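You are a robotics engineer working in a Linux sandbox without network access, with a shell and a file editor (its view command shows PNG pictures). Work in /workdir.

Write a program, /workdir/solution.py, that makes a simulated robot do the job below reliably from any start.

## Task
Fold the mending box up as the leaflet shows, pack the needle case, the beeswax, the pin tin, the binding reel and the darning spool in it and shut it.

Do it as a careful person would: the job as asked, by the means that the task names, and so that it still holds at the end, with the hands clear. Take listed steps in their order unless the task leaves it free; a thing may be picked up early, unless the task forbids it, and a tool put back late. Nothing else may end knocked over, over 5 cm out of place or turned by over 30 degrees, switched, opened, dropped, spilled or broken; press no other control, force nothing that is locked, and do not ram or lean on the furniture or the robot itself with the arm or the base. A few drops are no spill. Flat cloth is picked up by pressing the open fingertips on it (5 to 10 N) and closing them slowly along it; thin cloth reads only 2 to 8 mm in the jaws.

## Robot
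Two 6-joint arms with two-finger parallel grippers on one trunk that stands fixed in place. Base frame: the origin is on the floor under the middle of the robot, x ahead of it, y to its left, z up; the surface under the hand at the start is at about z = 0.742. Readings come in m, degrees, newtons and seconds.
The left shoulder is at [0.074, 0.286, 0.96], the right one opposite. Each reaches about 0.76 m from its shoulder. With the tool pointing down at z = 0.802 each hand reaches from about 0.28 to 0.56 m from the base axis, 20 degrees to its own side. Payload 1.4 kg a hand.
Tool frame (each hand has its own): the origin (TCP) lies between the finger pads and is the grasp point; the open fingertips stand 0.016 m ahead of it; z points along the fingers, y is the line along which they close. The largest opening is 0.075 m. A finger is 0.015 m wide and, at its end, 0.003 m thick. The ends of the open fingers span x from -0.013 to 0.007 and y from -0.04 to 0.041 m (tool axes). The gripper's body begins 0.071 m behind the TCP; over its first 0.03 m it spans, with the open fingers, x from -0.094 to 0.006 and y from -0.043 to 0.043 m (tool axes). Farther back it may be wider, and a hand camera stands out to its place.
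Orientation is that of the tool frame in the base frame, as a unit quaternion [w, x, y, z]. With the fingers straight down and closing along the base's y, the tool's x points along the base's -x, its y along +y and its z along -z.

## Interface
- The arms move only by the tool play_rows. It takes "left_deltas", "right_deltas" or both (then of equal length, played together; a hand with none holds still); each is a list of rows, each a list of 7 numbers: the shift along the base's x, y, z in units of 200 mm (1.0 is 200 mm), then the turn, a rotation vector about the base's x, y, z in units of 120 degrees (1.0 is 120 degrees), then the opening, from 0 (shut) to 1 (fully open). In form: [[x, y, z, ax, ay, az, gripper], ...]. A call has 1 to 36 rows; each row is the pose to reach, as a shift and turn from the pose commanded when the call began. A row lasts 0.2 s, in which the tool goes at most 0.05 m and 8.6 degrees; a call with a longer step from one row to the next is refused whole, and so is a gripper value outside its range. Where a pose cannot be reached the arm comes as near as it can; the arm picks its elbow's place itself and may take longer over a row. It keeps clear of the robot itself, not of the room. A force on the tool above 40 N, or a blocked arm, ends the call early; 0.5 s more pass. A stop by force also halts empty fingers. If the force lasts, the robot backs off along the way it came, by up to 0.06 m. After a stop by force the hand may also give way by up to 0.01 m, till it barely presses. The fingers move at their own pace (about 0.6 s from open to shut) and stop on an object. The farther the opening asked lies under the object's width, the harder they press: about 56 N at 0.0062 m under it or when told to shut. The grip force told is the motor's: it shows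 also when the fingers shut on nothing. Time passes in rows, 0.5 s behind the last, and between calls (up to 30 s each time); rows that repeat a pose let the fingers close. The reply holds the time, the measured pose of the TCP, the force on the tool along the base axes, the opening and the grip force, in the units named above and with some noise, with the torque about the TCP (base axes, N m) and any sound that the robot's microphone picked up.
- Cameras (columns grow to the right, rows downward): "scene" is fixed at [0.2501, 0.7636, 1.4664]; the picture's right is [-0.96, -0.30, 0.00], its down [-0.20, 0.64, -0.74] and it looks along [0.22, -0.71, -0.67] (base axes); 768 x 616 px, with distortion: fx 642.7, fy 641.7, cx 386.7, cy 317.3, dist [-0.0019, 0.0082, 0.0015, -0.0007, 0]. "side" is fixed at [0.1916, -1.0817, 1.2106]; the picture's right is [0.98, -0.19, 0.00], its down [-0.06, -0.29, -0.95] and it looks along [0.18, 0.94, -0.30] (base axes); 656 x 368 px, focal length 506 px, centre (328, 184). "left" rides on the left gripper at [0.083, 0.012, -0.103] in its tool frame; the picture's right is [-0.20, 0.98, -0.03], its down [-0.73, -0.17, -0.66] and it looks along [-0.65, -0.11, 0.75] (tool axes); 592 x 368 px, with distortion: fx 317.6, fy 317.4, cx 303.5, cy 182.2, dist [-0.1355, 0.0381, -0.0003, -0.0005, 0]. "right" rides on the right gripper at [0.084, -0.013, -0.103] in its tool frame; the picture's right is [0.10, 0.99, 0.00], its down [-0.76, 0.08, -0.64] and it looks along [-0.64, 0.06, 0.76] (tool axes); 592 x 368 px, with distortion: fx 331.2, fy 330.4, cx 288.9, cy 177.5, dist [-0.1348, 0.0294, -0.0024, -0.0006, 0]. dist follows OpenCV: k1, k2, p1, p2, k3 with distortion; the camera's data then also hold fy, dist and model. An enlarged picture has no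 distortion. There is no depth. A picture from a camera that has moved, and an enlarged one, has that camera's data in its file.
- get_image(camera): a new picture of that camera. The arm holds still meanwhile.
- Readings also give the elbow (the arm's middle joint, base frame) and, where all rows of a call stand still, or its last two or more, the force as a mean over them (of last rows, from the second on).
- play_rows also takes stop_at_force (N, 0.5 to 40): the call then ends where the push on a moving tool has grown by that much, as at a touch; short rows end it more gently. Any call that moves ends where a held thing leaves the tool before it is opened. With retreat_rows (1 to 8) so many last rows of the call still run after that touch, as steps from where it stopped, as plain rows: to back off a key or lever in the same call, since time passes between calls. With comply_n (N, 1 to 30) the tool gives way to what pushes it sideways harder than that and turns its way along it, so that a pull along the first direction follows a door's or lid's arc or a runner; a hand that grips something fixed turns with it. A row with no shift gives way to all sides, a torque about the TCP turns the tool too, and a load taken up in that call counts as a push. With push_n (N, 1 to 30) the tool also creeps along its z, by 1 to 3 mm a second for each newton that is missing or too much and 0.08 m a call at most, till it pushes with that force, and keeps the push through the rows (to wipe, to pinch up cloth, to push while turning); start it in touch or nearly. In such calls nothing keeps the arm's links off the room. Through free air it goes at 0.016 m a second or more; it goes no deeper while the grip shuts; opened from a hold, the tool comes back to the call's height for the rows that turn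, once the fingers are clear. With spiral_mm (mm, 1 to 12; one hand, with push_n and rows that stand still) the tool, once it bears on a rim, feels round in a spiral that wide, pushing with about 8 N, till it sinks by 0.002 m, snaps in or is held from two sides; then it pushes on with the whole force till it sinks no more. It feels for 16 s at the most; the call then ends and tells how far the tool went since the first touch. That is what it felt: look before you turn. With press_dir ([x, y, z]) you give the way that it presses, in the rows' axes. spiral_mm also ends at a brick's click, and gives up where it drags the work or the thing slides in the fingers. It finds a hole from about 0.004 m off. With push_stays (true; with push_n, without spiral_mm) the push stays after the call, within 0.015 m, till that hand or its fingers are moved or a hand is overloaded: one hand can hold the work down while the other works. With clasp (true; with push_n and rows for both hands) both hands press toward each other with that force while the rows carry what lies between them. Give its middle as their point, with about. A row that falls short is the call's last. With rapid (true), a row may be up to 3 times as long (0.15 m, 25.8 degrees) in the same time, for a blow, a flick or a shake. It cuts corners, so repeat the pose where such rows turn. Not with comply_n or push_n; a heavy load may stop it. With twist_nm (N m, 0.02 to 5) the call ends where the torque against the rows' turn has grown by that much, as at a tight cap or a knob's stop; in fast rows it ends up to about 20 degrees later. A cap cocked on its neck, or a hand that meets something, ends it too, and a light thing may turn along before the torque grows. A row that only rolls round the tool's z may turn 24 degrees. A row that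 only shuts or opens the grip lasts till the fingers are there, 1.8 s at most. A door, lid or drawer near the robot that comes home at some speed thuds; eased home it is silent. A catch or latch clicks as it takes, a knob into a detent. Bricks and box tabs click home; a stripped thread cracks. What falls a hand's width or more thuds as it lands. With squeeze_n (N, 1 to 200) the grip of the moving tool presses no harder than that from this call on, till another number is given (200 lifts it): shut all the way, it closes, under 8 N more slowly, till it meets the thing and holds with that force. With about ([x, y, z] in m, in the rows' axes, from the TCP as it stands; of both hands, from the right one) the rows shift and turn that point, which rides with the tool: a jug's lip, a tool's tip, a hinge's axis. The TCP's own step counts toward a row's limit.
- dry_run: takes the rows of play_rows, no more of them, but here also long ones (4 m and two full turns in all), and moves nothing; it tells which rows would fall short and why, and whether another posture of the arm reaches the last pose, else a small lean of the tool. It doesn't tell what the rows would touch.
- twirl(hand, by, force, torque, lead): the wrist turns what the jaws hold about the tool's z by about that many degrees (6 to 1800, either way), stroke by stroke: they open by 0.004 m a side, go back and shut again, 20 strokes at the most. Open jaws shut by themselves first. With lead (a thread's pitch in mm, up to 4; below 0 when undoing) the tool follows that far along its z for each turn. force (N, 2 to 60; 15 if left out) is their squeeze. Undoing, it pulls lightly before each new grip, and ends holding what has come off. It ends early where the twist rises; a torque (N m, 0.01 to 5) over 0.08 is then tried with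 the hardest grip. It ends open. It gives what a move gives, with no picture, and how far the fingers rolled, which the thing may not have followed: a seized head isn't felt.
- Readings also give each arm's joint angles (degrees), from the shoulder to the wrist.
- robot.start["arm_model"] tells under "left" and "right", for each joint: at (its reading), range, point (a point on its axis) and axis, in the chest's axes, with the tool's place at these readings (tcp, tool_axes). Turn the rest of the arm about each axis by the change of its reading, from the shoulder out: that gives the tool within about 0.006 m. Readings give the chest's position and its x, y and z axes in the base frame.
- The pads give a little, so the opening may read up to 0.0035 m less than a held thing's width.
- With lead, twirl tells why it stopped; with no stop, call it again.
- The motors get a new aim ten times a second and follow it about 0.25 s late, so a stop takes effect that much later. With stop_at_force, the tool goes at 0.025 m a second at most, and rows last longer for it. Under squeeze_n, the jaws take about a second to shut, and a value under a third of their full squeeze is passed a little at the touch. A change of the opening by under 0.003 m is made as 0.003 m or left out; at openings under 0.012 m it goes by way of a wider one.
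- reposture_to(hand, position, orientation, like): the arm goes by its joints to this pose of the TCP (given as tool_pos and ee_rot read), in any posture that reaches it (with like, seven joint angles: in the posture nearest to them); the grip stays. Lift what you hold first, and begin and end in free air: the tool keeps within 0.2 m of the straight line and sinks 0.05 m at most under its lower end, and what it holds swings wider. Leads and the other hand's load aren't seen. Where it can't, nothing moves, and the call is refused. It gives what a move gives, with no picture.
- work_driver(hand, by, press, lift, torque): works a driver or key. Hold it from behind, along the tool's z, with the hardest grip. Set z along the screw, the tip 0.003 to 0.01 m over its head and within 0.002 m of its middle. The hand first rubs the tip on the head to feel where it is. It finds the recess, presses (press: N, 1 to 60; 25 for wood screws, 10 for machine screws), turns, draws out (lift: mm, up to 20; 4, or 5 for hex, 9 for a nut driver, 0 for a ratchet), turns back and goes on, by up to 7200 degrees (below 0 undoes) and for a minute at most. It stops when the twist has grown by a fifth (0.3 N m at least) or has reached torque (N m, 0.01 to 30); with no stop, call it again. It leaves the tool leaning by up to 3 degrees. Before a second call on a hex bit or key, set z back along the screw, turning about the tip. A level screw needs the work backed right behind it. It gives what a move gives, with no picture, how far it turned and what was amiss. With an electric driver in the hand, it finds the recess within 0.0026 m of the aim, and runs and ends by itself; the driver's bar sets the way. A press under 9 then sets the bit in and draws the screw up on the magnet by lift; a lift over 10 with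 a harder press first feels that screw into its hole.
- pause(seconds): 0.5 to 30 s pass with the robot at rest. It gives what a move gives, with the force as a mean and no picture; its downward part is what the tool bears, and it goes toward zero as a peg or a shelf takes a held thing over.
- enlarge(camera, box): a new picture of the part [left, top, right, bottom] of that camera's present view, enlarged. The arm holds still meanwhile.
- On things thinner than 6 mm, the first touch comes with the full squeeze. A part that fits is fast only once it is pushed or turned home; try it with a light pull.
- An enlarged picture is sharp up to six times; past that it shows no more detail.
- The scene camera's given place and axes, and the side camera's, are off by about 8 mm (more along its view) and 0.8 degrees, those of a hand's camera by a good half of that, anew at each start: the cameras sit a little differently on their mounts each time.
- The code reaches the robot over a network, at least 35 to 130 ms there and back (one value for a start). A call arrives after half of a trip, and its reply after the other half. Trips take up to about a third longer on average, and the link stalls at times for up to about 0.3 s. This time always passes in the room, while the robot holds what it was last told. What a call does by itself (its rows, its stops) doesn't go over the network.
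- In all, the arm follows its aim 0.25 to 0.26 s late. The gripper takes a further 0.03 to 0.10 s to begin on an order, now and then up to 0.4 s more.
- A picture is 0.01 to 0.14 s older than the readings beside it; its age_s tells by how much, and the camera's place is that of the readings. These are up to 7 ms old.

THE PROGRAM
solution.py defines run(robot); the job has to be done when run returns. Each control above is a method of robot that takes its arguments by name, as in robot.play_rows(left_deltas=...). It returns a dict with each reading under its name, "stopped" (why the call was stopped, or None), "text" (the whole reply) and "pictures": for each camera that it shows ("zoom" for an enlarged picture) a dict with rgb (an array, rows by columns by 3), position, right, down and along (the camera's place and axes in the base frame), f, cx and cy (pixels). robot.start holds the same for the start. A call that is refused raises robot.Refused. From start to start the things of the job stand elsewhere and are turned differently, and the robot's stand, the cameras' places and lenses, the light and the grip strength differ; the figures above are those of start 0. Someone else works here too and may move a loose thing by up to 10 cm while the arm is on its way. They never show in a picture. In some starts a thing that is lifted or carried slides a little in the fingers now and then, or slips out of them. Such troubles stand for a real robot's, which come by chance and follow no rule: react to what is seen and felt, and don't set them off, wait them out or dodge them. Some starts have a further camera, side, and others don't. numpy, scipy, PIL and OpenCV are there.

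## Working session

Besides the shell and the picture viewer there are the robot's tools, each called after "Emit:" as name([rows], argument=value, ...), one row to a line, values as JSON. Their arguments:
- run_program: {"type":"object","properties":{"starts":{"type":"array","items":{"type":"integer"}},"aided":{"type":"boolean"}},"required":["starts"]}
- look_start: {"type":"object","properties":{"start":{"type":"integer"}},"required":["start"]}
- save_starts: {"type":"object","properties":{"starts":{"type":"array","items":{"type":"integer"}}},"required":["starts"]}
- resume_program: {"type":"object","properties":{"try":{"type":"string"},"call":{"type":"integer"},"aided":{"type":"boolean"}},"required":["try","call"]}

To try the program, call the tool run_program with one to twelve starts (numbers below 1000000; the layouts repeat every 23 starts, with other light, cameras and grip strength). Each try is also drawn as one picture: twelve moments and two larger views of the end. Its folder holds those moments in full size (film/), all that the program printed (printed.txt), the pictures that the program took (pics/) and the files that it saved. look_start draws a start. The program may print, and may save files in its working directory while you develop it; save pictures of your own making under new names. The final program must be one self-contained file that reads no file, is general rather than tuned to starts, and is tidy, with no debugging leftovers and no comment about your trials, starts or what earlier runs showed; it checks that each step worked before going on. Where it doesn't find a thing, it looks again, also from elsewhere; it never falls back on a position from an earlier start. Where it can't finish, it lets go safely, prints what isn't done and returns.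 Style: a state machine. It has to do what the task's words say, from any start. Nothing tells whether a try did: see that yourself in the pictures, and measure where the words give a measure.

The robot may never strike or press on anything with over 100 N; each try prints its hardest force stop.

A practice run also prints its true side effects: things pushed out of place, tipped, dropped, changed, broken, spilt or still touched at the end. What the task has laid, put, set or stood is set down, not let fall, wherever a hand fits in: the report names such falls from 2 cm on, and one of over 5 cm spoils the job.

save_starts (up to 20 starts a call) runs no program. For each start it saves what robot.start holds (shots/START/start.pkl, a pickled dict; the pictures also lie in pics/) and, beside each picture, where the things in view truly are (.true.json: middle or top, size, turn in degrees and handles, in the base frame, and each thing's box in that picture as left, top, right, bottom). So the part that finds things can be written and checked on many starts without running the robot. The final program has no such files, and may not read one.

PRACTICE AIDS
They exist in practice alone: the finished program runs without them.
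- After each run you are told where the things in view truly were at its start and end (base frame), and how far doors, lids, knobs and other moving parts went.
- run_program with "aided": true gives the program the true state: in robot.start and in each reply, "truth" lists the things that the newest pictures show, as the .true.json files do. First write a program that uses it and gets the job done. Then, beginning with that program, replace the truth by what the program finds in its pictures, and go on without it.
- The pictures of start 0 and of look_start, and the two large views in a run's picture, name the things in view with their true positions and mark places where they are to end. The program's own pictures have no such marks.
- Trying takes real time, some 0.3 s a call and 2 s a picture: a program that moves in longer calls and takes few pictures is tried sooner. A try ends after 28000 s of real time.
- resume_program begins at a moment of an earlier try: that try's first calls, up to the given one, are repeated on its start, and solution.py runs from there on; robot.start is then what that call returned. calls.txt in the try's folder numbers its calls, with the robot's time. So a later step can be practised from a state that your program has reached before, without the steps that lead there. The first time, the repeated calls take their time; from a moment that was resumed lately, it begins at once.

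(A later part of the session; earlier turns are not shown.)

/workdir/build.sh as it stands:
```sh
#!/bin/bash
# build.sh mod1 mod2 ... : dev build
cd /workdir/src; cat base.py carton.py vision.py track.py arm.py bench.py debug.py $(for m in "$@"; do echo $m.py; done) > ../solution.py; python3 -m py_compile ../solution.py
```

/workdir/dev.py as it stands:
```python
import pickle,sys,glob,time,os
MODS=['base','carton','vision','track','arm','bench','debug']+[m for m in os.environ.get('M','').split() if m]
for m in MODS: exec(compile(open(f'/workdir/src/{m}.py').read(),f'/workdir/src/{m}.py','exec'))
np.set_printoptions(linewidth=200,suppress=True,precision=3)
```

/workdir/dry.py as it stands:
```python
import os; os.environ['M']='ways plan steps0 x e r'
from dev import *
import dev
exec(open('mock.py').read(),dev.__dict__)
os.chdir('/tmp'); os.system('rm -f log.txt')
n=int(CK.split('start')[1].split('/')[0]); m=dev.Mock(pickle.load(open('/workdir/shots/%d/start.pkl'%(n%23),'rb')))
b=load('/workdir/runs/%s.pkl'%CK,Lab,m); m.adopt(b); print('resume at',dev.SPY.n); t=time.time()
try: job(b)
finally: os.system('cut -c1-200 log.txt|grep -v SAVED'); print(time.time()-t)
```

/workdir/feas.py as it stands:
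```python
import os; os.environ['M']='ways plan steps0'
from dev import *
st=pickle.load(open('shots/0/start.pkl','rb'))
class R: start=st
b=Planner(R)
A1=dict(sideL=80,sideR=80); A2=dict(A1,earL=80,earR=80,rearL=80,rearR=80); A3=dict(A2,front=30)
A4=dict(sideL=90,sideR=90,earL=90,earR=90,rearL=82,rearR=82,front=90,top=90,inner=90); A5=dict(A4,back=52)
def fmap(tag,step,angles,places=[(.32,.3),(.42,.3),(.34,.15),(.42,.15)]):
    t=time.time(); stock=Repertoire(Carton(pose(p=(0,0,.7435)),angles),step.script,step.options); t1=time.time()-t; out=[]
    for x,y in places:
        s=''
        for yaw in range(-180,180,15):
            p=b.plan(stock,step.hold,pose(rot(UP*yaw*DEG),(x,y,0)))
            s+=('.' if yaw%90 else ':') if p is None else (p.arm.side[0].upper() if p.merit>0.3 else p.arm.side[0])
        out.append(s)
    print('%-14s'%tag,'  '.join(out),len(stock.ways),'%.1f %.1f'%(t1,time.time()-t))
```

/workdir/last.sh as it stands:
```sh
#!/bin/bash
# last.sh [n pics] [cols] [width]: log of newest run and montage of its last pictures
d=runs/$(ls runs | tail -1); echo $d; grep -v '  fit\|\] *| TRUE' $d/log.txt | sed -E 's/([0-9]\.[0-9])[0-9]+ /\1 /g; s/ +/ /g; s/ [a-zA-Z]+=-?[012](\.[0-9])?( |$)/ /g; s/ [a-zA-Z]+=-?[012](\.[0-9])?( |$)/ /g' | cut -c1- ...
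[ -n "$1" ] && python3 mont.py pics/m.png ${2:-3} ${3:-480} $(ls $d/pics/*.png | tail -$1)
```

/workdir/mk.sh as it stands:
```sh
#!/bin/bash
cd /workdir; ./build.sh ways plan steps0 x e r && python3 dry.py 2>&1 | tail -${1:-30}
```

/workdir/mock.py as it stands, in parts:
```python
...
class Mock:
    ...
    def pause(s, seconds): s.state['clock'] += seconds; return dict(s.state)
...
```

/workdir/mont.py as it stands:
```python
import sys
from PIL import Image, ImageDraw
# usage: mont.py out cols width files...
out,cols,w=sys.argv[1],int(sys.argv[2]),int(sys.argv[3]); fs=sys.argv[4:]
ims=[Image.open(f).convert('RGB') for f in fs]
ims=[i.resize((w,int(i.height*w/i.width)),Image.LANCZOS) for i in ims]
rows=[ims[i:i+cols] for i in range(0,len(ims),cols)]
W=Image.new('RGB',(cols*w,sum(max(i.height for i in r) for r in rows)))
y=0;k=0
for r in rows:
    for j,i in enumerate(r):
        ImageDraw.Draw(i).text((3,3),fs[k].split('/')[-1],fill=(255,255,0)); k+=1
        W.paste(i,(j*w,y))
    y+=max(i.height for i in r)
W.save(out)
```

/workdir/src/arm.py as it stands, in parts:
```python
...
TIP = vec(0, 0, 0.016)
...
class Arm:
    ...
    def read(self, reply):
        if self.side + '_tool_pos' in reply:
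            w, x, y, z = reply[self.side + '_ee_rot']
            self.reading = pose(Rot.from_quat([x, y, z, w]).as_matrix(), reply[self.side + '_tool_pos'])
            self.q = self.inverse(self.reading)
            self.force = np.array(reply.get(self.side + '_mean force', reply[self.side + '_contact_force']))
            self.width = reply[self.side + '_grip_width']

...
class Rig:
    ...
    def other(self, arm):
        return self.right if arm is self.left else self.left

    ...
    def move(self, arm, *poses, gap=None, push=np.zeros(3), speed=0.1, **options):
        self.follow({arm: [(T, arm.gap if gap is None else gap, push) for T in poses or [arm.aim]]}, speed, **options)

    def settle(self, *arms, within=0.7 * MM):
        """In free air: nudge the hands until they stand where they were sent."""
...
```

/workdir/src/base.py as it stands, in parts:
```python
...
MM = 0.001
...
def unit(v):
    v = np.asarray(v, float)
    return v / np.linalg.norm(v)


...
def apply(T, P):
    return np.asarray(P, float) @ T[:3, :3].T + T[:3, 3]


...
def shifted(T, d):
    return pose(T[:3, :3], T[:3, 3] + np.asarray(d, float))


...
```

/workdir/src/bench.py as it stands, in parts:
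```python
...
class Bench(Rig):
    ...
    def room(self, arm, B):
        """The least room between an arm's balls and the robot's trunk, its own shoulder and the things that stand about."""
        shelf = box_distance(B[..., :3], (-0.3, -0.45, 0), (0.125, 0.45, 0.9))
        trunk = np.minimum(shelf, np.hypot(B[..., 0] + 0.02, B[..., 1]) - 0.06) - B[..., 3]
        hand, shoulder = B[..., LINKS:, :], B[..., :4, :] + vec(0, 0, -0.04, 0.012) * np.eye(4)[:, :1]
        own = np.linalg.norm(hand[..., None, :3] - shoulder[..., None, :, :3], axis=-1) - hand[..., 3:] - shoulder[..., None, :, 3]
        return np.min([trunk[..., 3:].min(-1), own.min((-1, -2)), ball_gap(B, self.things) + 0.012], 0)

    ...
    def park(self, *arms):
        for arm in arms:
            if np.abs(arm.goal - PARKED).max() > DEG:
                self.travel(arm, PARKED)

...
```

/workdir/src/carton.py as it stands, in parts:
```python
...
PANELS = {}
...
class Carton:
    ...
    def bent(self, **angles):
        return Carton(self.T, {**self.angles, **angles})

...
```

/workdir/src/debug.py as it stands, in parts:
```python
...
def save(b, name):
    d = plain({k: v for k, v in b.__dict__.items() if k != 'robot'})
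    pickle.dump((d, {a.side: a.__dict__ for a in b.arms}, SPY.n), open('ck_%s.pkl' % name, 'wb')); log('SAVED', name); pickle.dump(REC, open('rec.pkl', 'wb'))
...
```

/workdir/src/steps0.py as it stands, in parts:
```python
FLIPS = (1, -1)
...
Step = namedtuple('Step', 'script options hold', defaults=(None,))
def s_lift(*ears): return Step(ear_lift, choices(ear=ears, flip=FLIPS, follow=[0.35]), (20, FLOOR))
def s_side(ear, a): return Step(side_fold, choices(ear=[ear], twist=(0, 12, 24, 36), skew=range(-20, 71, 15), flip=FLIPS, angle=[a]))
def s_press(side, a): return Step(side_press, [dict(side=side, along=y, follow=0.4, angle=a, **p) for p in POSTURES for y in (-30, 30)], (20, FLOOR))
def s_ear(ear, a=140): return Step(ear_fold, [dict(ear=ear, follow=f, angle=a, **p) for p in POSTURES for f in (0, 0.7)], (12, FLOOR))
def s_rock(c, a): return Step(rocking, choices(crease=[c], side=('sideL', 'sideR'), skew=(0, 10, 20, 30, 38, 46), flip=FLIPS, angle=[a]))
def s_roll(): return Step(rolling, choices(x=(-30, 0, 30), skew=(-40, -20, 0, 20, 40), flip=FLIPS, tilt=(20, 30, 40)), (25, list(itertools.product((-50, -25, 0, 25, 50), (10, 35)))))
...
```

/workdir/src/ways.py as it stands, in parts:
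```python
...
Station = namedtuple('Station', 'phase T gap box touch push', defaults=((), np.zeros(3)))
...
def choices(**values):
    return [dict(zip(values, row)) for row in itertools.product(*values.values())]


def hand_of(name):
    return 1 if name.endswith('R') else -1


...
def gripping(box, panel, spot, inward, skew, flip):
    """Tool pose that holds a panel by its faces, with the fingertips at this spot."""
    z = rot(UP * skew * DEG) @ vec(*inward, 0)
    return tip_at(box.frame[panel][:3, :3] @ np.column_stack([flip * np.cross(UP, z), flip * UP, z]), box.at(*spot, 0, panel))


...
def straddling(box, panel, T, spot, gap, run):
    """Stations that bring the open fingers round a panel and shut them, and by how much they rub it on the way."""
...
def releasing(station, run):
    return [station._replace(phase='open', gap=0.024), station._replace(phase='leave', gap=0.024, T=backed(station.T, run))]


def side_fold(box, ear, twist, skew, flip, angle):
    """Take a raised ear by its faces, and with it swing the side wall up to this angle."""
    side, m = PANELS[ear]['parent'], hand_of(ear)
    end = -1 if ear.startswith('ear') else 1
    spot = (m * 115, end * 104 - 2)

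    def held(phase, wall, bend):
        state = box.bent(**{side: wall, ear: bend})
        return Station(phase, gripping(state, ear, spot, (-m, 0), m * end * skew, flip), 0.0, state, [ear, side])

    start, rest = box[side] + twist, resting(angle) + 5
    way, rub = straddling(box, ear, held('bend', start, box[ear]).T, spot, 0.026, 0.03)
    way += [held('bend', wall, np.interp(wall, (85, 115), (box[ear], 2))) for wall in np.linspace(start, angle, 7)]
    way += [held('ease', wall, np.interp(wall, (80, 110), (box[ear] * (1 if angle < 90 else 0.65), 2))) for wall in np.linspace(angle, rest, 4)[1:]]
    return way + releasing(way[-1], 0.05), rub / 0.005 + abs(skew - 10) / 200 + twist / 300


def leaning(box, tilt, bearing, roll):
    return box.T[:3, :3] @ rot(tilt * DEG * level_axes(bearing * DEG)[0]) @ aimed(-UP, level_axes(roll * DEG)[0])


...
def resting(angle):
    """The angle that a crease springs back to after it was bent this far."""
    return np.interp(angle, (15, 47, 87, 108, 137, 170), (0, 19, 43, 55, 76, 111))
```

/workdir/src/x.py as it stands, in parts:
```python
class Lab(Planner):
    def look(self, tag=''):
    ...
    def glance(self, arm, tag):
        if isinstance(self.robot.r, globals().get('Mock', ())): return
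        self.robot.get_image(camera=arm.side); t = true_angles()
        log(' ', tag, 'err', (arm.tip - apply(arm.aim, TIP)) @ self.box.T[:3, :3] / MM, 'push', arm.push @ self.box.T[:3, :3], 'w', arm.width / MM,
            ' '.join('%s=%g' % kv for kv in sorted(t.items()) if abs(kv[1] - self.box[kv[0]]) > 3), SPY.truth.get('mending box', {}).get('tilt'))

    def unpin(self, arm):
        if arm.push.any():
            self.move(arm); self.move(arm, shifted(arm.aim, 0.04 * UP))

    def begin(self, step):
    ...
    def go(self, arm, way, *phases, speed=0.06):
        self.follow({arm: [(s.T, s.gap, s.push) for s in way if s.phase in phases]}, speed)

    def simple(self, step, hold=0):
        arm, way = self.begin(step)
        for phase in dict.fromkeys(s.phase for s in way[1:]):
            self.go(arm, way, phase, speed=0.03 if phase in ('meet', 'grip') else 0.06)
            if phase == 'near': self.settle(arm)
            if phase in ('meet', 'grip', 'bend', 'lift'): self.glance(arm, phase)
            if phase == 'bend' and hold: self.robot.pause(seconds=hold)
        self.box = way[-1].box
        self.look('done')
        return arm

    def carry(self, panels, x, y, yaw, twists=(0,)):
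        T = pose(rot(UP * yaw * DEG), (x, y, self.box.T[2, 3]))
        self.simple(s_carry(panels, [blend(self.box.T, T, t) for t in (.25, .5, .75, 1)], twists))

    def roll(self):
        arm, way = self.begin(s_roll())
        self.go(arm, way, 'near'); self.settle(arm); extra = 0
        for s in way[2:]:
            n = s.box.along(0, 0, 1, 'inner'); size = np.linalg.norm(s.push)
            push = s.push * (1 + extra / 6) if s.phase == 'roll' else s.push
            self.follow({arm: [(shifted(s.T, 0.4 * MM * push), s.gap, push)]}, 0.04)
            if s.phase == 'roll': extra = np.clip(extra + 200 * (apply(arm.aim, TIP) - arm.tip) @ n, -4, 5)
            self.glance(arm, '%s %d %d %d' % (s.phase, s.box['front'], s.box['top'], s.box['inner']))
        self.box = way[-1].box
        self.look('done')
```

View /workdir/runs/028_start18/film.png

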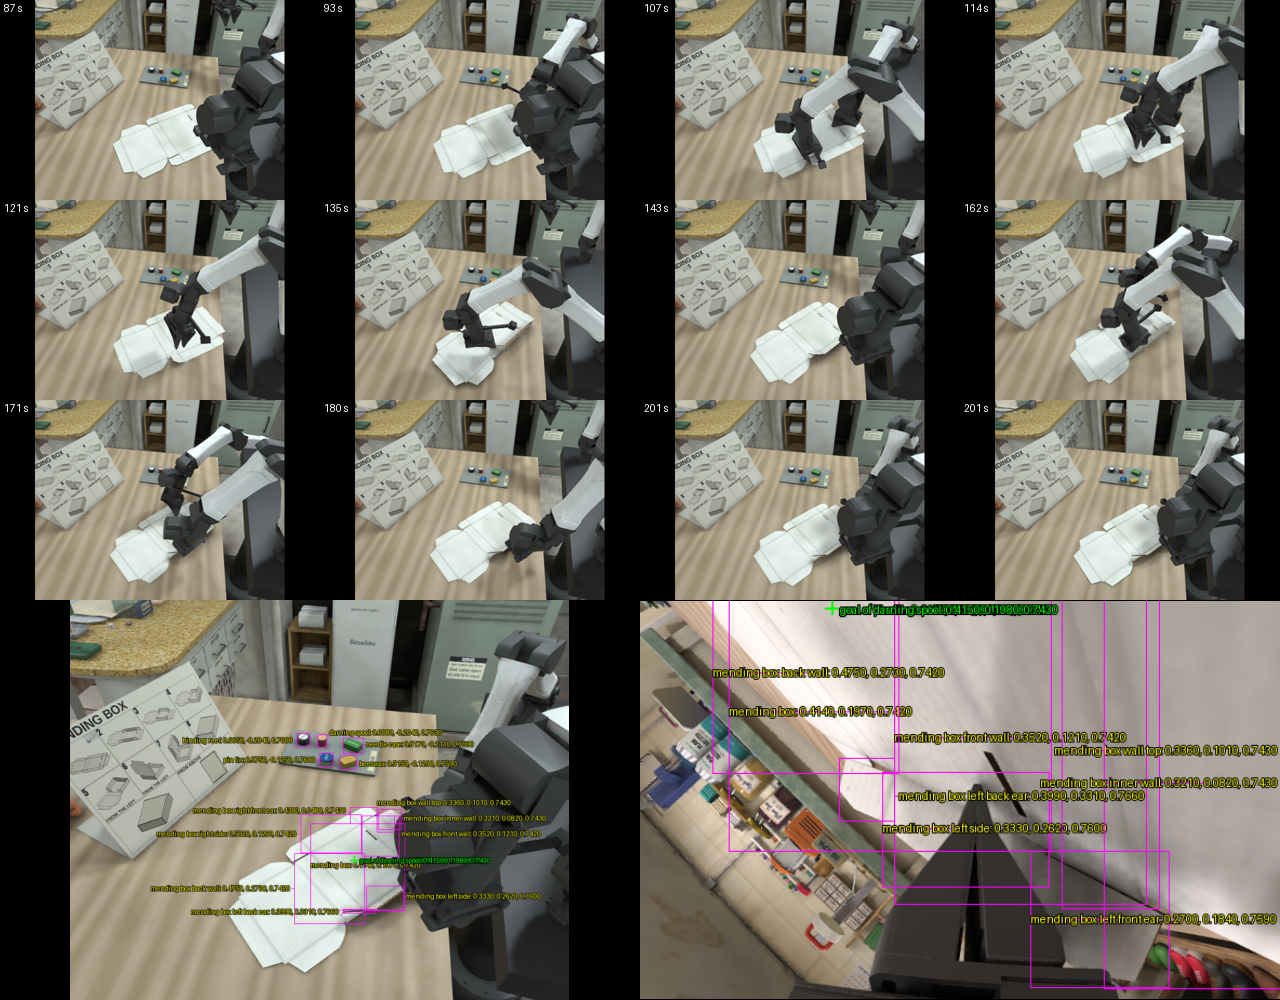

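```bash
cd /workdir && python3 - <<'E'
s=open('src/bench.py').read()
s=s.replace("(0.125, 0.45, 0.9))","(0.135, 0.45, 0.905))")
open('src/bench.py','w').write(s)
s=open('src/x.py').read()
a=s.index("    def simple("); b=s.index("    def carry(")
s=s[:a]+'''    def bear(self, arm, stations, limit=14):
        """Push through the stations, with as much force as it takes to keep up with them."""
        force = np.linalg.norm(stations[0].push)
        for s in stations:
            way = unit(s.push)
            for _ in range(4):
                self.move(arm, shifted(s.T, 0.45 * MM * force * way), gap=s.gap, push=force * way, speed=0.04)
                lag, used = (apply(arm.aim, TIP) - arm.tip) @ way, force
                force = np.clip(force + 230 * lag, 0, limit)
                if lag < 3 * MM or used == limit:
                    break
            self.glance(arm, '%s %d' % (s.phase, sum(s.box[n] for n in s.touch)))

    def simple(self, step, hold=0):
        arm, way = self.begin(step)
        for phase in dict.fromkeys(s.phase for s in way[1:]):
            part = [s for s in way if s.phase == phase]
            if phase in ('bend', 'raise', 'roll') and part[0].push.any(): self.bear(arm, part)
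            else:
                self.go(arm, way, phase, speed=0.03 if phase in ('meet', 'grip', 'press') else 0.06)
                if phase in ('grip', 'bend', 'lift', 'press'): self.glance(arm, phase)
            if phase == 'near': self.settle(arm)
            if phase == 'bend' and hold: self.robot.pause(seconds=hold)
        self.box = way[-1].box
        self.look('done')
        return arm

'''+s[b:s.index("    def roll(")]
open('src/x.py','w').write(s)
E
cat > src/e.py <<'E'

CK = '028_start18/ck_rearL'
def job(b):
    b.simple(s_press('sideL', 158), 2); save(b, 'sideL')
    b.simple(s_lift('earR'))
    b.simple(s_side('earR', 90))
    b.simple(s_press('sideR', 158), 2)
    save(b, 'sides')
    for e in ('earL', 'earR', 'rearL', 'rearR'): b.simple(s_ear(e))
    save(b, 'ears')
    b.simple(s_rock('front', 65)); save(b, 'front')
    b.simple(s_roll()); save(b, 'roll')
E
./mk.sh 3
```

```text
[251 260s] == rolling right {'x': 0, 'skew': 0, 'flip': -1, 'tilt': 30} 0.72 [-50.  10.   3.]
resume at 106
17.265292167663574
```

Emit:
resume_program(try="028_start18", call=106, aided=true)

```text
start 18: the program ran to its end; ended at 265 s after 72 calls; force stops 0; side effects: none; picture: runs/029_start18/film.png
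truly, at the start (base frame, m): mending box middle [0.409, 0.192, 0.742], turned -49.0 degrees; needle case middle [0.517, -0.211, 0.759], turned -22.0 degrees; mending box inside top [0.41, 0.193, 0.743], turned -49.0 degrees; beeswax middle [0.515, -0.129, 0.759], turned 44.0 degrees; pin tin middle [0.575, -0.125, 0.76], turned -82.0 degrees; binding reel middle [0.665, -0.204, 0.76], turned 62.0 degrees; darning spool middle [0.608, -0.204, 0.763], turned -128.0 degrees; mending box wall top middle [0.316, 0.111, 0.742], turned to -0.0 degrees (shut 90.0, open 0.0); mending box inner wall middle [0.298, 0.095, 0.742], turned to 0.0 degrees (shut 90.0, open 0.0); mending box front wall middle [0.335, 0.127, 0.742], turned to -0.0 degrees (shut 90.0, open 0.0); mending box right front ear middle [0.408, 0.041, 0.742], turned to -0.0 degrees (shut 90.0, open 0.0); mending box left front ear middle [0.259, 0.211, 0.742], turned to -0.0 degrees (shut 90.0, open 0.0); mending box right side middle [0.483, 0.106, 0.742], turned to 0.0 degrees (shut 90.0, open 0.0); mending box left side middle [0.335, 0.277, 0.742], turned to 0.0 degrees (shut 90.0, open 0.0); mending box back wall middle [0.483, 0.256, 0.742], turned to -0.0 degrees (shut 90.0, open 0.0); mending box right back ear middle [0.557, 0.171, 0.742], turned to 0.0 degrees (shut 90.0, open 0.0)
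truly, at the end (base frame, m): mending box middle [0.412, 0.247, 0.742], turned -29.0 degrees; needle case middle [0.517, -0.211, 0.759], turned -22.0 degrees; mending box inside top [0.413, 0.248, 0.744], turned -29.0 degrees; beeswax middle [0.515, -0.129, 0.759], turned 44.0 degrees; darning spool middle [0.608, -0.204, 0.763], turned -128.0 degrees; mending box left side middle [0.323, 0.296, 0.761], turned to 63.0 degrees (shut 90.0, open 0.0); mending box right front ear middle [0.464, 0.107, 0.755], turned to 29.4 degrees (shut 90.0, open 0.0); mending box left front ear middle [0.275, 0.208, 0.761], turned to -0.5 degrees (shut 90.0, open 0.0); mending box left back ear middle [0.377, 0.375, 0.765], turned to 23.0 degrees (shut 90.0, open 0.0); mending box front wall middle [0.364, 0.161, 0.742], turned to 0.7 degrees (shut 90.0, open 0.0); mending box back wall middle [0.46, 0.332, 0.742], turned to 0.0 degrees (shut 90.0, open 0.0); mending box wall top middle [0.352, 0.139, 0.743], turned to 0.0 degrees (shut 90.0, open 0.0); mending box right side middle [0.511, 0.192, 0.742], turned to -0.0 degrees (shut 90.0, open 0.0); mending box inner wall middle [0.34, 0.118, 0.743], turned to -0.0 degrees (shut 90.0, open 0.0); mending box right back ear middle [0.558, 0.277, 0.742], turned to 1.1 degrees (shut 90.0, open 0.0); mending box left lid wing middle [0.416, 0.466, 0.742], turned to 0.0 degrees (shut 90.0, open 0.0)
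truly, parts that move: mending box wall top turns from 90 (shut) to 0 (open) degrees: -0 at the start, -0 to -0 on the way, 0 at the end; mending box inner wall turns from 90 (shut) to 0 (open) degrees: 0 at the start, 0 to 0 on the way, -0 at the end; mending box front wall turns from 90 (shut) to 0 (open) degrees: -0 at the start, -0 to 1.9 on the way, 0.7 at the end; mending box right front ear turns from 90 (shut) to 0 (open) degrees: -0 at the start, -0 to 64 on the way, 29.4 at the end; mending box left front ear turns from 90 (shut) to 0 (open) degrees: -0 at the start, -0.5 to -0 on the way, -0.5 at the end; mending box right side turns from 90 (shut) to 0 (open) degrees: 0 at the start, 0 to 0.8 on the way, -0 at the end; mending box left side turns from 90 (shut) to 0 (open) degrees: 0 at the start, 0 to 111.7 on the way, 63 at the end; mending box back wall turns from 90 (shut) to 0 (open) degrees: -0 at the start, -8.6 to -0 on the way, 0 at the end
```

```bash
cd /workdir && N=100 ./last.sh 12 4 400
```

```text
runs/029_start18
[106 0s] == side_press left {'side': 'sideL', 'along': 30, 'follow': 0.4, 'angle': 158, 'tilt': 20, 'bearing': 300, 'roll': 270} 0.7 [ 60. -45. 3.22]
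[121 189s] bend 54 err [13.0 4.1 12.26] push [4.0 0. 2.9 ] w 0.0 sideL=82.1 0
[123 190s] bend 71 err [-1.2 -2.9 1.11] push [0.8 0. 0.29] w 0.0 sideL=69.2 0
[127 193s] bend 89 err [-2.1 -1.8 0.71] push [2.9 0. 0.05] w 0.0 sideL=84.5 0
[132 197s] bend 106 err [-3.6 -1.1 0.99] push [ 6.5 -0. -1.91] w 0.0 sideL=95.5 0
[136 200s] bend 123 err [11.1 12.4 1.93] push [ 9.8 -0. -6.51] w 0.0 sideL=95.4 0
[138 202s] bend 140 err [ 7.1 11.5 4.84] push [ 6.2 -0. -7.65] w 0.0 sideL=98.6 0
[142 205s] bend 158 err [-1.1 6.7 -1.68] push [ 5.2 0. -12.98] w 0.0 back=-8.6 sideL=110.6 2
[146 211s] done | TRUE [0.46, 0.179, 0.742] -47.0 0 rearL=23 sideL=63.3 
[146 211s] SAVED sideL
[146 211s] relocate 0.4 0.2 -30
[146 211s] == carrying left {'panel': 'sideL', 'along': 0, 'twist': 0, 'skew': 0, 'flip': -1} 1.0 None
[156 230s] grip err [0.7 2.2 0.27] push [0. 0. 0.] w 2.3 0
[160 235s] done | TRUE [0.412, 0.247, 0.742] -29.0 0 rearL=23 sideL=63
[160 235s] == ear_lift left {'ear': 'earR', 'flip': -1, 'follow': 0.35} 0.4 [-60. 0. 5.8]
[174 260s] lift err [ 0.7 -1.2 -2.12] push [ 0.0 1.3 -3.24] w 30.0 earR=64 0
[176 261s] done | TRUE [0.412, 0.247, 0.742] -29.0 0 earR=29.4 rearL=23 sideL=63
[176 261s] == side_fold right {'ear': 'earR', 'twist': 36, 'skew': 40, 'flip': 1, 'angle': 90} 0.7 None
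[178 265s] REPLY ['right hand out of reach, approached as far as the arm can: row 3 (row 3: the arm would meet the other arm; short by 0.0 m and 0.0 degrees)']
[178 265s] ^^^^^
 File "solution.py", line 633, in move
 self.follow({arm: [(T, arm.gap if gap is None else gap, push) for T in poses or [arm.aim]]}, speed, **options)
 ~~~~~~~~~~~^^^^^^^^^^^^^^^^^^^^^^^^^^^^^^^^^^^^^^^^^^^^^^^^^^^^^^^^^^^^^^^^^^^^^^^^^^^^^^^^^^^^^^^^^^^^^^^^^^^
 File "solution.py", line 630, in follow
 self.play(self.trace(paths), speed, **options)
 ~~~~~~~~~^^^^^^^^^^^^^^^^^^^^^^^^^^^^^^^^^^^^^
 File "solution.py", line 597, in play
 raise Stuck('the move was cut short: %s' % (reply['stopped'] or 'out of reach'))
<run_path>.Stuck: the move was cut short: out of reach
```

```bash
cd /workdir
python3 - <<'E'
s=open('src/ways.py').read()
a=s.index("def side_fold("); b=s.index("def leaning(")
s=s[:a]+'''def side_fold(box, ear, twist, skew, flip, angle, backward=0):
    """Take a raised ear by its faces, and with it swing the side wall up to this angle. Past upright the ear is bent back."""
    side, m = PANELS[ear]['parent'], hand_of(ear)
    end = -1 if ear.startswith('ear') else 1
    spot = (m * 115, end * 104 - 2)

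    def held(phase, wall, bend):
        state = box.bent(**{side: wall, ear: bend})
        return Station(phase, gripping(state, ear, spot, (-m, 0), m * end * skew, flip), 0.0, state, [ear, side])

    start, rest = box[side] + twist, resting(angle) + 5
    way, rub = straddling(box, ear, held('bend', start, box[ear]).T, spot, 0.026, 0.03)
    way += [held('bend', wall, np.interp(wall, (85, 112, 128), (box[ear], 2, -backward))) for wall in np.linspace(start, angle, 7)]
    way += [held('ease', wall, np.interp(wall, (95, 128), (box[ear] if angle <= 90 else 5, -backward))) for wall in np.linspace(angle, rest, 4)[1:]]
    return way + releasing(way[-1], 0.05), rub / 0.005 + abs(skew - 10) / 200 + twist / 300


'''+s[b:]
open('src/ways.py','w').write(s)
s=open('src/steps0.py').read()
s=s.replace("def s_side(ear, a): return Step(side_fold, choices(ear=[ear], twist=(0, 12, 24, 36), skew=range(-20, 71, 15), flip=FLIPS, angle=[a]))","def s_side(ear, a, back=0): return Step(side_fold, choices(ear=[ear], twist=(0, 12, 24, 36), skew=range(-50, 71, 15), flip=FLIPS, angle=[a], backward=[back]))")
open('src/steps0.py','w').write(s)
E
cat > t2.py <<'E'
from feas import *
for e in ('earL','rearL','earR','rearR'):
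    A={e:28,PANELS[e]['parent']:42}
    for a,k in ((128,25),(145,12),(153,18)): fmap('%s %d %d'%(e,a,k),s_side(e,a,k),A)
for s in ('sideL','sideR'): fmap(s,s_press(s,158),{s:72})
E
python3 t2.py
```

```text
earL 128 25    LLLLLLl.....LLLLLLLLLLLL  :.LLLLLLLLLLLlLLLLLLl...  LLLLLLL.....LRLLLLLl...l  :LLLLLLLLRRRRRLLLLl..... 72 0.2 1.9
earL 145 12    LLL...:.....r.lLLLLLLLLL  :LLLLLLLLLRR:...LLLL....  LLLLL.:.....RR.LLLLl..LL  LLLLLLLL.RRRR..LLL:....l 72 0.2 1.6
earL 153 18    LL....:.....r...lLLLLLLL  :LLLLLLLLLRR:.....l.....  L.....:.....R...LL:...LL  LLLLLLL..RRRR.....:....L 72 0.2 1.4
rearL 128 25   LLLLLLLLLLLLl.....LLLLRL  :...LLLLLLLLLLLLLLLLLLR.  RlLLLLLLLLLLL....l:lRRRR  :..LLLLLL..LLLLLLLLRRRRR 72 0.2 1.6
rearL 145 12   LLLLLLLLLL..:.....:....L  l...LLLLLL..:.LLLLLLLLLL  RRLLLLLLL..lLl....:..RRR  R..LLLLL....lLLLLLLLRRRR 72 0.2 1.5
rearL 153 18   LLLLLLLLL...:.....:....L  l....LLL....:.LLLLLLLRRL  RRLLLLL.....Ll....:..RRR  R...LL:.....:lLLLLLLRRRR 72 0.2 1.4
earR 128 25    l.....lLLRRLLLLLLLLLLLLL  LLLLLLLLLLR.:...LLLLLLLl  L....l:.RRRRRlLLLLLLLLLL  LLLLLLLRRRRR:..LLLLLL..L 72 0.2 1.7
earR 145 12    :.....:....LLLLLLLLLLL..  :.LLLLLLLLLL:...LLLLLL..  Ll....:..RRRRRLLLLLLL..l  lLLLLLLLRRRRR..LLLLL.... 72 0.2 1.5
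earR 153 18    :.....:....LLLLLLLLLL...  :.LLLLLLLRRL:....LLL....  Ll....:..RRRRRLLLLL.....  :lLLLLLLRRRRR...LL:..... 72 0.2 1.4
rearR 128 25   LLLLLLLLLLLLLLLLLLL.....  LLLLLLLL....:.LLLLLLLLLL  LRLLLLLl...lLLLLLLL.....  RRLLLL:.....:LLLLLLLLlRR 72 0.2 1.8
rearR 145 12   l..LLLLLLLLLLLL...:.....  :...LLLL....lLLLLLLLLLRR  RR.LLLLl..LLLLLLL.:.....  R..LLL:....LLLLLLLLL.RRR 72 0.2 1.6
rearR 153 18   :...LLLLLLLLLL....:.....  :.....L.....lLLLLLLLLLRR  R...LL:...LLL.....:.....  R.....:....LLLLLLLL.rRRR 72 0.2 1.3
sideL          LLLLLLLLLLLLLLl..R:..RRl  LLLLLLLLLLLLLLl...llllLl  RLLLLLLLLLLLLRRRRRRRRRRR  LLLLLLLLLLLLLRLRRRRRRRRl 240 0.6 21.8
sideR          LLll.R:..RRlLLLLLLLLLLLL  LLl...:lllLlLLLLLLLLLLLL  LRRRRRRRRRRRLLLLLLLLLLLL  LLLRRRRRRRRlLLLLLLLLLLLL 240 0.7 23.9
```

```bash
cd /workdir && python3 - <<'E'
s=open('src/x.py').read()
s=s.replace("""        if arm.push.any():
            self.move(arm); self""","""        if arm.push.any():
            self.park(self.other(arm))
            self.move(arm); self""")
open('src/x.py','w').write(s)
E
cat > src/e.py <<'E'

CK = '024_start18/ck_cal'
def job(b):
    for e in ('earL', 'earR'):
        b.simple(s_lift(e))
        b.simple(s_side(e, 85))
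        b.simple(s_side(e, 152, 12), 10)
        save(b, e)
    for e in ('earL', 'earR', 'rearL', 'rearR'): b.simple(s_ear(e, 145))
    save(b, 'ears')
    b.simple(s_rock('front', 65)); save(b, 'front')
    b.simple(s_roll()); save(b, 'roll')
E
./mk.sh 30 | cut -c1-150 | grep -v ear_fold
```

```text
[55 0s] relocate 0.4 0.2 -60
resume at 55
0.2984046936035156
Traceback (most recent call last):
  File "/workdir/dry.py", line 8, in <module>
    try: job(b)
         ~~~^^^
  File "/workdir/src/e.py", line 5, in job
    b.simple(s_lift(e))
    ~~~~~~~~^^^^^^^^^^^
  File "/workdir/src/x.py", line 66, in simple
    arm, way = self.begin(step)
               ~~~~~~~~~~^^^^^^
  File "/workdir/src/x.py", line 32, in begin
    log('relocate', x, y, w); self.carry(['front'] * (self.box['inner'] > 80) or [p for p in ('sideL', 'sideR') if self.box[p] > 25], x, y, w, (0, 20,
                              ~~~~~~~~~~^^^^^^^^^^^^^^^^^^^^^^^^^^^^^^^^^^^^^^^^^^^^^^^^^^^^^^^^^^^^^^^^^^^^^^^^^^^^^^^^^^^^^^^^^^^^^^^^^^^^^^^^^^^^^^
  File "/workdir/src/x.py", line 81, in carry
    self.simple(s_carry(panels, [blend(self.box.T, T, t) for t in (.25, .5, .75, 1)], twists))
    ~~~~~~~~~~~^^^^^^^^^^^^^^^^^^^^^^^^^^^^^^^^^^^^^^^^^^^^^^^^^^^^^^^^^^^^^^^^^^^^^^^^^^^^^^^
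  File "/workdir/src/x.py", line 66, in simple
    arm, way = self.begin(step)
               ~~~~~~~~~~^^^^^^
  File "/workdir/src/x.py", line 34, in begin
    if plan is None: raise Stuck('no plan for ' + step.script.__name__)
                     ^^^^^^^^^^^^^^^^^^^^^^^^^^^^^^^^^^^^^^^^^^^^^^^^^^
dev.Stuck: no plan for carrying
```

```bash
cd /workdir && sed -i "s/for e in ('earL', 'earR'):/for e in ('rearL', 'earR'):/" src/e.py && ./mk.sh 30 | cut -c1-150 | grep -v ear_fold
```

```text
[55 0s] == ear_lift left {'ear': 'rearL', 'flip': -1, 'follow': 0.35} 0.85 [  0.    -45.      2.642]
[63 18s] == side_fold left {'ear': 'rearL', 'twist': 24, 'skew': 10, 'flip': -1, 'angle': 85, 'backward': 0} 0.92 None
[75 45s] relocate 0.4 0.2 -90
[75 45s] == carrying left {'panel': 'sideL', 'along': 40, 'twist': 0, 'skew': 0, 'flip': -1} 1.0 None
[82 56s] == side_fold left {'ear': 'rearL', 'twist': 0, 'skew': -20, 'flip': -1, 'angle': 152, 'backward': 12} 0.8 None
[91 81s] relocate 0.4 0.2 -110
[91 81s] == carrying left {'panel': 'sideL', 'along': -40, 'twist': 0, 'skew': 0, 'flip': -1} 1.0 None
[98 91s] == ear_lift left {'ear': 'earR', 'flip': 1, 'follow': 0.35} 0.67 [60.    45.     5.883]
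[107 111s] relocate 0.4 0.2 -90
[107 111s] == carrying left {'panel': 'sideL', 'along': -40, 'twist': 0, 'skew': 0, 'flip': -1} 1.0 None
[118 132s] == side_fold right {'ear': 'earR', 'twist': 36, 'skew': -5, 'flip': -1, 'angle': 85, 'backward': 0} 0.8 None
[127 152s] == side_fold left {'ear': 'earR', 'twist': 12, 'skew': 10, 'flip': 1, 'angle': 152, 'backward': 12} 0.84 None
[137 184s] relocate 0.44 0.2 -40
[137 184s] == carrying left {'panel': 'sideL', 'along': -40, 'twist': 0, 'skew': 0, 'flip': -1} 1.0 None
[190 280s] relocate 0.4 0.2 -20
[190 280s] == carrying left {'panel': 'sideL', 'along': -40, 'twist': 0, 'skew': 0, 'flip': -1} 1.0 None
[215 326s] == rocking left {'crease': 'front', 'side': 'sideL', 'skew': 20, 'flip': 1, 'angle': 65} 1.0 None
[227 354s] == rolling right {'x': 0, 'skew': -40, 'flip': -1, 'tilt': 30} 0.53 [-25.     35.      4.793]
resume at 55
19.049443244934082
```

Emit:
resume_program(try="024_start18", call=55, aided=true)

```text
start 18: the program ran to its end; ended at 630 s after 371 calls; force stops 0; side effects: pb box is still touched; pb box inner is still touched; picture: runs/030_start18/film.png
truly, at the start (base frame, m): mending box middle [0.409, 0.192, 0.742], turned -49.0 degrees; needle case middle [0.517, -0.211, 0.759], turned -22.0 degrees; mending box inside top [0.41, 0.193, 0.743], turned -49.0 degrees; beeswax middle [0.515, -0.129, 0.759], turned 44.0 degrees; pin tin middle [0.575, -0.125, 0.76], turned -82.0 degrees; binding reel middle [0.665, -0.204, 0.76], turned 62.0 degrees; darning spool middle [0.608, -0.204, 0.763], turned -128.0 degrees; mending box wall top middle [0.316, 0.111, 0.742], turned to -0.0 degrees (shut 90.0, open 0.0); mending box inner wall middle [0.298, 0.095, 0.742], turned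 to 0.0 degrees (shut 90.0, open 0.0); mending box front wall middle [0.335, 0.127, 0.742], turned to -0.0 degrees (shut 90.0, open 0.0); mending box right front ear middle [0.408, 0.041, 0.742], turned to -0.0 degrees (shut 90.0, open 0.0); mending box left front ear middle [0.259, 0.211, 0.742], turned to -0.0 degrees (shut 90.0, open 0.0); mending box right side middle [0.483, 0.106, 0.742], turned to 0.0 degrees (shut 90.0, open 0.0); mending box left side middle [0.335, 0.277, 0.742], turned to 0.0 degrees (shut 90.0, open 0.0); mending box back wall middle [0.483, 0.256, 0.742], turned to -0.0 degrees (shut 90.0, open 0.0); mending box right back ear middle [0.557, 0.171, 0.742], turned to 0.0 degrees (shut 90.0, open 0.0)
truly, at the end (base frame, m): mending box middle [0.376, 0.201, 0.742], turned -9.0 degrees; needle case middle [0.517, -0.211, 0.759], turned -22.0 degrees; mending box inside top [0.376, 0.203, 0.743], turned -9.0 degrees; beeswax middle [0.515, -0.129, 0.759], turned 44.0 degrees; pin tin middle [0.575, -0.125, 0.76], turned -82.0 degrees; binding reel middle [0.665, -0.204, 0.76], turned 62.0 degrees; darning spool middle [0.608, -0.204, 0.763], turned -128.0 degrees; mending box inner wall middle [0.362, 0.111, 0.806], turned to 6.2 degrees (shut 90.0, open 0.0); mending box back wall middle [0.391, 0.298, 0.742], turned to 0.0 degrees (shut 90.0, open 0.0); mending box wall top middle [0.361, 0.104, 0.782], turned to 42.1 degrees (shut 90.0, open 0.0); mending box left back ear middle [0.318, 0.291, 0.766], turned to 72.7 degrees (shut 90.0, open 0.0); mending box front wall middle [0.363, 0.114, 0.761], turned to 59.0 degrees (shut 90.0, open 0.0); mending box left front ear middle [0.298, 0.136, 0.766], turned to 84.1 degrees (shut 90.0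, open 0.0); mending box right back ear middle [0.457, 0.269, 0.766], turned to 74.5 degrees (shut 90.0, open 0.0); mending box left side middle [0.283, 0.215, 0.764], turned to 84.1 degrees (shut 90.0, open 0.0); mending box right side middle [0.469, 0.187, 0.764], turned to 84.1 degrees (shut 90.0, open 0.0)
truly, parts that move: mending box wall top turns from 90 (shut) to 0 (open) degrees: -0 at the start, -0 to 76 on the way, 42.1 at the end; mending box inner wall turns from 90 (shut) to 0 (open) degrees: 0 at the start, 0 to 18 on the way, 6.2 at the end; mending box front wall turns from 90 (shut) to 0 (open) degrees: -0 at the start, -0 to 96.5 on the way, 59 at the end; mending box right front ear turns from 90 (shut) to 0 (open) degrees: -0 at the start, -12.9 to 142.4 on the way, 100.5 at the end; mending box left front ear turns from 90 (shut) to 0 (open) degrees: -0 at the start, -20.9 to 138.6 on the way, 84.1 at the end; mending box right side turns from 90 (shut) to 0 (open) degrees: 0 at the start, 0 to 143.2 on the way, 84.1 at the end; mending box left side turns from 90 (shut) to 0 (open) degrees: 0 at the start, 0 to 145.2 on the way, 84.1 at the end; mending box back wall turns from 90 (shut) to 0 (open) degrees: -0 at the start, -1 to 3.4 on the way, 0 at the end
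```

```bash
cd /workdir && N=130 ./last.sh 12 4 400 | grep -v 'grip err\|bend [0-9][0-9]\? err\|bend -' | cut -c1-170
```

```text
runs/030_start18
[55 0s] == ear_lift left {'ear': 'rearL', 'flip': -1, 'follow': 0.35} 0.8 [ 0. -45. 2.64]
[68 108s] lift err [ 1.5 1.4 -0.68] push [ 0. -1.3 -3.25] w 30.0 rearL=63.7 0
[70 110s] done | TRUE [0.409, 0.192, 0.742] -49.0 0 rearL=29.2
[70 110s] == side_fold left {'ear': 'rearL', 'twist': 24, 'skew': 10, 'flip': -1, 'angle': 85, 'backward': 0} 0.9 None
[86 143s] bend err [3.2 1.4 6.24] push [0. 0. 0.] w 5.7 sideL=65.7 0
[90 148s] done | TRUE [0.421, 0.189, 0.742] -44.0 0 rearL=29.8 sideL=37.9 
[90 148s] relocate 0.4 0.2 -90
[90 148s] == carrying left {'panel': 'sideL', 'along': 40, 'twist': 20, 'skew': 0, 'flip': -1} 0.8 None
[102 168s] done | TRUE [0.414, 0.194, 0.742] -89.0 0 rearL=29.6 sideL=38
[102 168s] == side_fold left {'ear': 'rearL', 'twist': 12, 'skew': -20, 'flip': -1, 'angle': 152, 'backward': 12} 0.7 None
[114 183s] bend err [-0.1 9.6 16.58] push [0. 0. 0.] w 2.7 earL=-13.3 rearL=-16.2 sideL=143.9 4
[119 200s] done | TRUE [0.417, 0.192, 0.742] -87.0 0 earL=-8.8 rearL=3.9 sideL=86.4 
[119 200s] SAVED rearL
[119 200s] relocate 0.4 0.2 -110
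[119 200s] == carrying left {'panel': 'sideL', 'along': -40, 'twist': 0, 'skew': 0, 'flip': -1} 1.0 None
[133 216s] done | TRUE [0.417, 0.198, 0.742] -109.0 0 earL=-8.8 rearL=3.9 sideL=85.9 
[133 216s] == ear_lift left {'ear': 'earR', 'flip': 1, 'follow': 0.35} 0.6 [60. 45. 5.88]
[147 239s] lift err [-0.0 2.8 -1.11] push [ 0.0 1.3 -3.24] w 29.6 earR=74.6 0
[149 240s] done | TRUE [0.417, 0.198, 0.742] -109.0 0 earR=35.1 
[149 240s] relocate 0.4 0.2 -90
[149 240s] == carrying left {'panel': 'sideL', 'along': -40, 'twist': 0, 'skew': 0, 'flip': -1} 1.0 None
[165 266s] done | TRUE [0.414, 0.198, 0.742] -89.0 0 earL=-8.8 earR=34.8 rearL=3.9 sideL=85.7 
[165 266s] == side_fold right {'ear': 'earR', 'twist': 36, 'skew': 10, 'flip': -1, 'angle': 85, 'backward': 0} 0.8 None
[174 282s] bend err [-7.4 10.2 10.91] push [0. 0. 0.] w 3.8 earR=50.4 sideR=65.7 1
[178 288s] done | TRUE [0.383, 0.231, 0.742] -73.0 0 earL=-8.8 earR=35.2 sideL=85.7 sideR=31.2 
[178 288s] relocate 0.4 0.2 -70
[178 288s] == carrying left {'panel': 'sideL', 'along': -40, 'twist': 0, 'skew': 0, 'flip': -1} 1.0 None
[193 309s] done | TRUE [0.415, 0.25, 0.742] -69.0 0 earL=-8.8 earR=35.1 rearL=3.8 sideL=85.6 sideR=31.2 
[193 309s] == side_fold left {'ear': 'earR', 'twist': 36, 'skew': 10, 'flip': 1, 'angle': 152, 'backward': 12} 0.8 None
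[204 329s] bend err [2.9 5.3 6.28] push [0. 0. 0.] w 4.2 earR=-11.1 rearR=-10.3 sideR=142.3 1
[209 346s] done | TRUE [0.417, 0.251, 0.742] -67.0 0 earL=-8.8 earR=7.2 rearR=-4.1 sideL=85.6 sideR=85.3 
[209 346s] SAVED earR
[209 346s] relocate 0.4 0.2 -20
[209 346s] == carrying left {'panel': 'sideL', 'along': -40, 'twist': 0, 'skew': 0, 'flip': -1} 1.0 None
[222 365s] done | TRUE [0.414, 0.251, 0.742] -19.0 0 earL=-8.8 earR=7.2 rearL=3.7 sideL=85.3 sideR=85.2 
[222 365s] == ear_fold right {'ear': 'earL', 'follow': 0, 'angle': 145, 'tilt': 40, 'bearing': 0, 'roll': 270} 0.3 [-60. 45. 1.2]
[242 390s] bend 114 err [0.7 2.8 3.67] push [-0.3 0.8 -0.03] w 0.0 earL=114.8 0
[244 391s] bend 145 err [ 1.1 -0.3 1.91] push [-0.3 0.2 -0.03] w 0.0 earL=138.6 sideL=81.6 0
[247 395s] done | TRUE [0.414, 0.251, 0.742] -19.0 0 earL=70.8 rearL=3.7 sideL=81.6 
[247 395s] == ear_fold right {'ear': 'earR', 'follow': 0, 'angle': 145, 'tilt': 40, 'bearing': 0, 'roll': 270} 0.5 [ 0. 45. 1.2]
[269 424s] bend 117 err [ 3.1 -1.0 0.53] push [ 0.1 0.2 -0.01] w 0.0 earR=117 sideR=80.6 0
[271 425s] bend 145 err [ 2.8 -1.5 -0.11] push [ 0.1 0.1 -0.01] w 0.0 earR=142.4 sideR=79.9 0
[274 429s] done | TRUE [0.414, 0.251, 0.742] -19.0 0 earR=73.1 rearL=3.7 rearR=-4.1 sideL=81.6 sideR=79.8 
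[274 429s] == ear_fold left {'ear': 'rearL', 'follow': 0, 'angle': 145, 'tilt': 20, 'bearing': 180, 'roll': 270} 0.4 [ 0. -45. 4.41]
[295 459s] bend 116 err [-0.8 -0.2 -1. ] push [-0.2 -0.4 -0.03] w 0.0 rearL=117.1 0
[297 461s] bend 145 err [-0.3 1.4 0.3 ] push [-0.3 -0.2 -0.05] w 0.0 rearL=142.5 0
[300 464s] done | TRUE [0.414, 0.251, 0.742] -19.0 0 earL=70.8 earR=73.1 rearL=72.7 sideL=80.4 sideR=79.8 
[300 464s] relocate 0.3 0.2 -10
[300 464s] == carrying left {'panel': 'sideL', 'along': -40, 'twist': 0, 'skew': 0, 'flip': 1} 1.0 None
[318 495s] done | TRUE [0.376, 0.249, 0.742] -9.0 0 earL=70.7 earR=73 rearL=72.7 sideL=80.1 sideR=79.8 
[318 495s] == ear_fold left {'ear': 'rearR', 'follow': 0, 'angle': 145, 'tilt': 20, 'bearing': 180, 'roll': 270} 0.3 [0. 0. 4.62]
[340 524s] bend 115 err [-0.4 0.9 -1.46] push [ 0.2 -0.5 -0.05] w 0.0 rearR=113.4 0
[342 526s] bend 145 err [4.8 1.2 0.96] push [ 0.6 -0.4 -0.12] w 0.0 rearR=146.5 sideR=76.6 0
[345 529s] done | TRUE [0.376, 0.248, 0.742] -9.0 0 earL=70.7 earR=73 rearL=72.7 rearR=74.5 sideL=80.1 sideR=76.6 
[345 529s] SAVED ears
[345 529s] == rocking left {'crease': 'front', 'side': 'sideL', 'skew': 20, 'flip': 1, 'angle': 65} 1.0 None
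[360 557s] bend err [ 2.5 -3.0 4.39] push [0. 0. 0.] w 2.3 earL=81.6 earR=79.5 front=59 65
[364 563s] done | TRUE [0.376, 0.248, 0.742] -9.0 0 earL=70.3 earR=72.5 front=26.7 rearL=72.7 rearR=74.5 sideL=80 
[364 563s] SAVED front
[364 563s] relocate 0.3 0.2 -10
[364 563s] == carrying left {'panel': 'sideL', 'along': -40, 'twist': 0, 'skew': 0, 'flip': 1} 1.0 None
[377 580s] done | TRUE [0.376, 0.201, 0.742] -9.0 0 earL=70.3 earR=72.4 front=26.6 rearL=72.7 sideL=80 sideR=76 
[377 580s] == rolling right {'x': 0, 'skew': -20, 'flip': -1, 'tilt': 30} 0.6 [-0. 35. 4.42]
[386 598s] raise 40 err [ 1.4 -4.2 1.43] push [-0. 1.3 1.52] w 12.5 0
[388 600s] raise 61 err [2.7 7.6 6.15] push [-0. 2.1 1.14] w 26.6 earL=78.2 earR=77.9 front=55.2 sideL=76.3 top=5.2 0
[391 602s] raise 82 err [1.2 0.6 0.87] push [-0. 2.2 0.29] w 44.8 earL=83.5 earR=83.3 front=70 inner=4.9 sideL=76.3 top=6 0
[393 604s] raise 103 err [0.8 0.5 1.32] push [-0. 2.0 -0.51] w 44.8 earL=91 earR=91.1 front=90.6 inner=4.9 sideL=76.3 top=6 0
[395 605s] roll 119 err [0.2 4.2 0.96] push [-0. 4.3 -2.42] w 44.8 earL=111.2 earR=110.8 front=94.9 inner=10.6 sideL=75.9 top=13.4 0
[397 607s] roll 134 err [0.1 2.6 2.34] push [-0. 3.0 -2.95] w 44.8 earL=114.1 earR=113.3 front=95.6 inner=12.4 sideL=74.7 top=21.4 0
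[399 608s] roll 149 err [-0.2 3.4 3.23] push [-0. 2.1 -3.58] w 45.2 earL=114.5 earR=113.8 front=96 inner=12.4 sideL=73.9 top=35.4 0
[403 611s] roll 164 err [-0.7 0.9 2.9 ] push [-0. 1.6 -5.8 ] w 45.2 earL=116.7 earR=117 front=96.3 inner=12.7 sideL=74.1 top=48.3 0
[408 615s] roll 179 err [-3.5 -0.3 5.28] push [ -0. 0.2 -12.06] w 45.6 earL=122.4 earR=123.1 front=96.2 inner=14.8 top=56.1 0
[411 617s] roll 194 err [-4.5 0.3 12.77] push [ 0. -2.5 -13.77] w 42.9 earL=124.1 earR=124.8 front=95.8 inner=15.7 top=58.6 0
[413 618s] roll 207 err [-3.7 2.4 17.67] push [ 0. -3.1 -13.63] w 40.7 earL=125.1 earR=125.7 front=95.4 inner=16.2 top=60.3 0
[415 620s] roll 220 err [-4.0 5.7 22.85] push [ 0. -2.3 -13.81] w 38.0 earL=126 earR=126.5 front=95.1 inner=17 top=61.5 0
[417 621s] roll 232 err [-3.4 10.7 28. ] push [ 0. 0. -14.] w 33.4 earL=126.6 earR=127.1 front=94.9 inner=18 top=62 0
[419 623s] roll 244 err [-2.3 13.8 31.31] push [ 0. 0. -14.] w 27.4 earL=127.1 earR=127.2 front=94.5 inner=17 top=63.9 0
[421 624s] roll 256 err [-2.1 16.8 32.17] push [ 0. 0. -14.] w 23.2 earL=127.6 earR=127.6 front=94.1 inner=14.1 top=67.1 0
[423 626s] press err [ 7.5 21.4 35.1 ] push [0. 0. 0.] w 0.0 earL=114.6 earR=114.3 front=91.2 inner=12.7 sideL=83.3 top=70.5 0
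[426 629s] done | TRUE [0.376, 0.201, 0.742] -9.0 0 earL=84.1 front=59 inner=6.2 rearL=72.7 rearR=74.5 sideL=84.1 sideR=84.1 top=42.1
[426 629s] SAVED roll
```

```bash
cd /workdir
cat > src/e.py <<'E'

CK = '030_start18/ck_earR'
def job(b):
    for e in ('sideL', 'sideR'): b.simple(s_press(e, 160), 10)
    save(b, 'sides')
    for e in ('earL', 'earR', 'rearL', 'rearR'): b.simple(s_ear(e, 153))
    save(b, 'ears')
    b.simple(s_rock('front', 65)); save(b, 'front')
    b.simple(s_roll()); save(b, 'roll')
E
./mk.sh 3 | cut -c1-150
```

```text
[335 243s] == rolling right {'x': 0, 'skew': 0, 'flip': 1, 'tilt': 30} 0.71 [-25.     35.      4.793]
resume at 209
16.15698766708374
```

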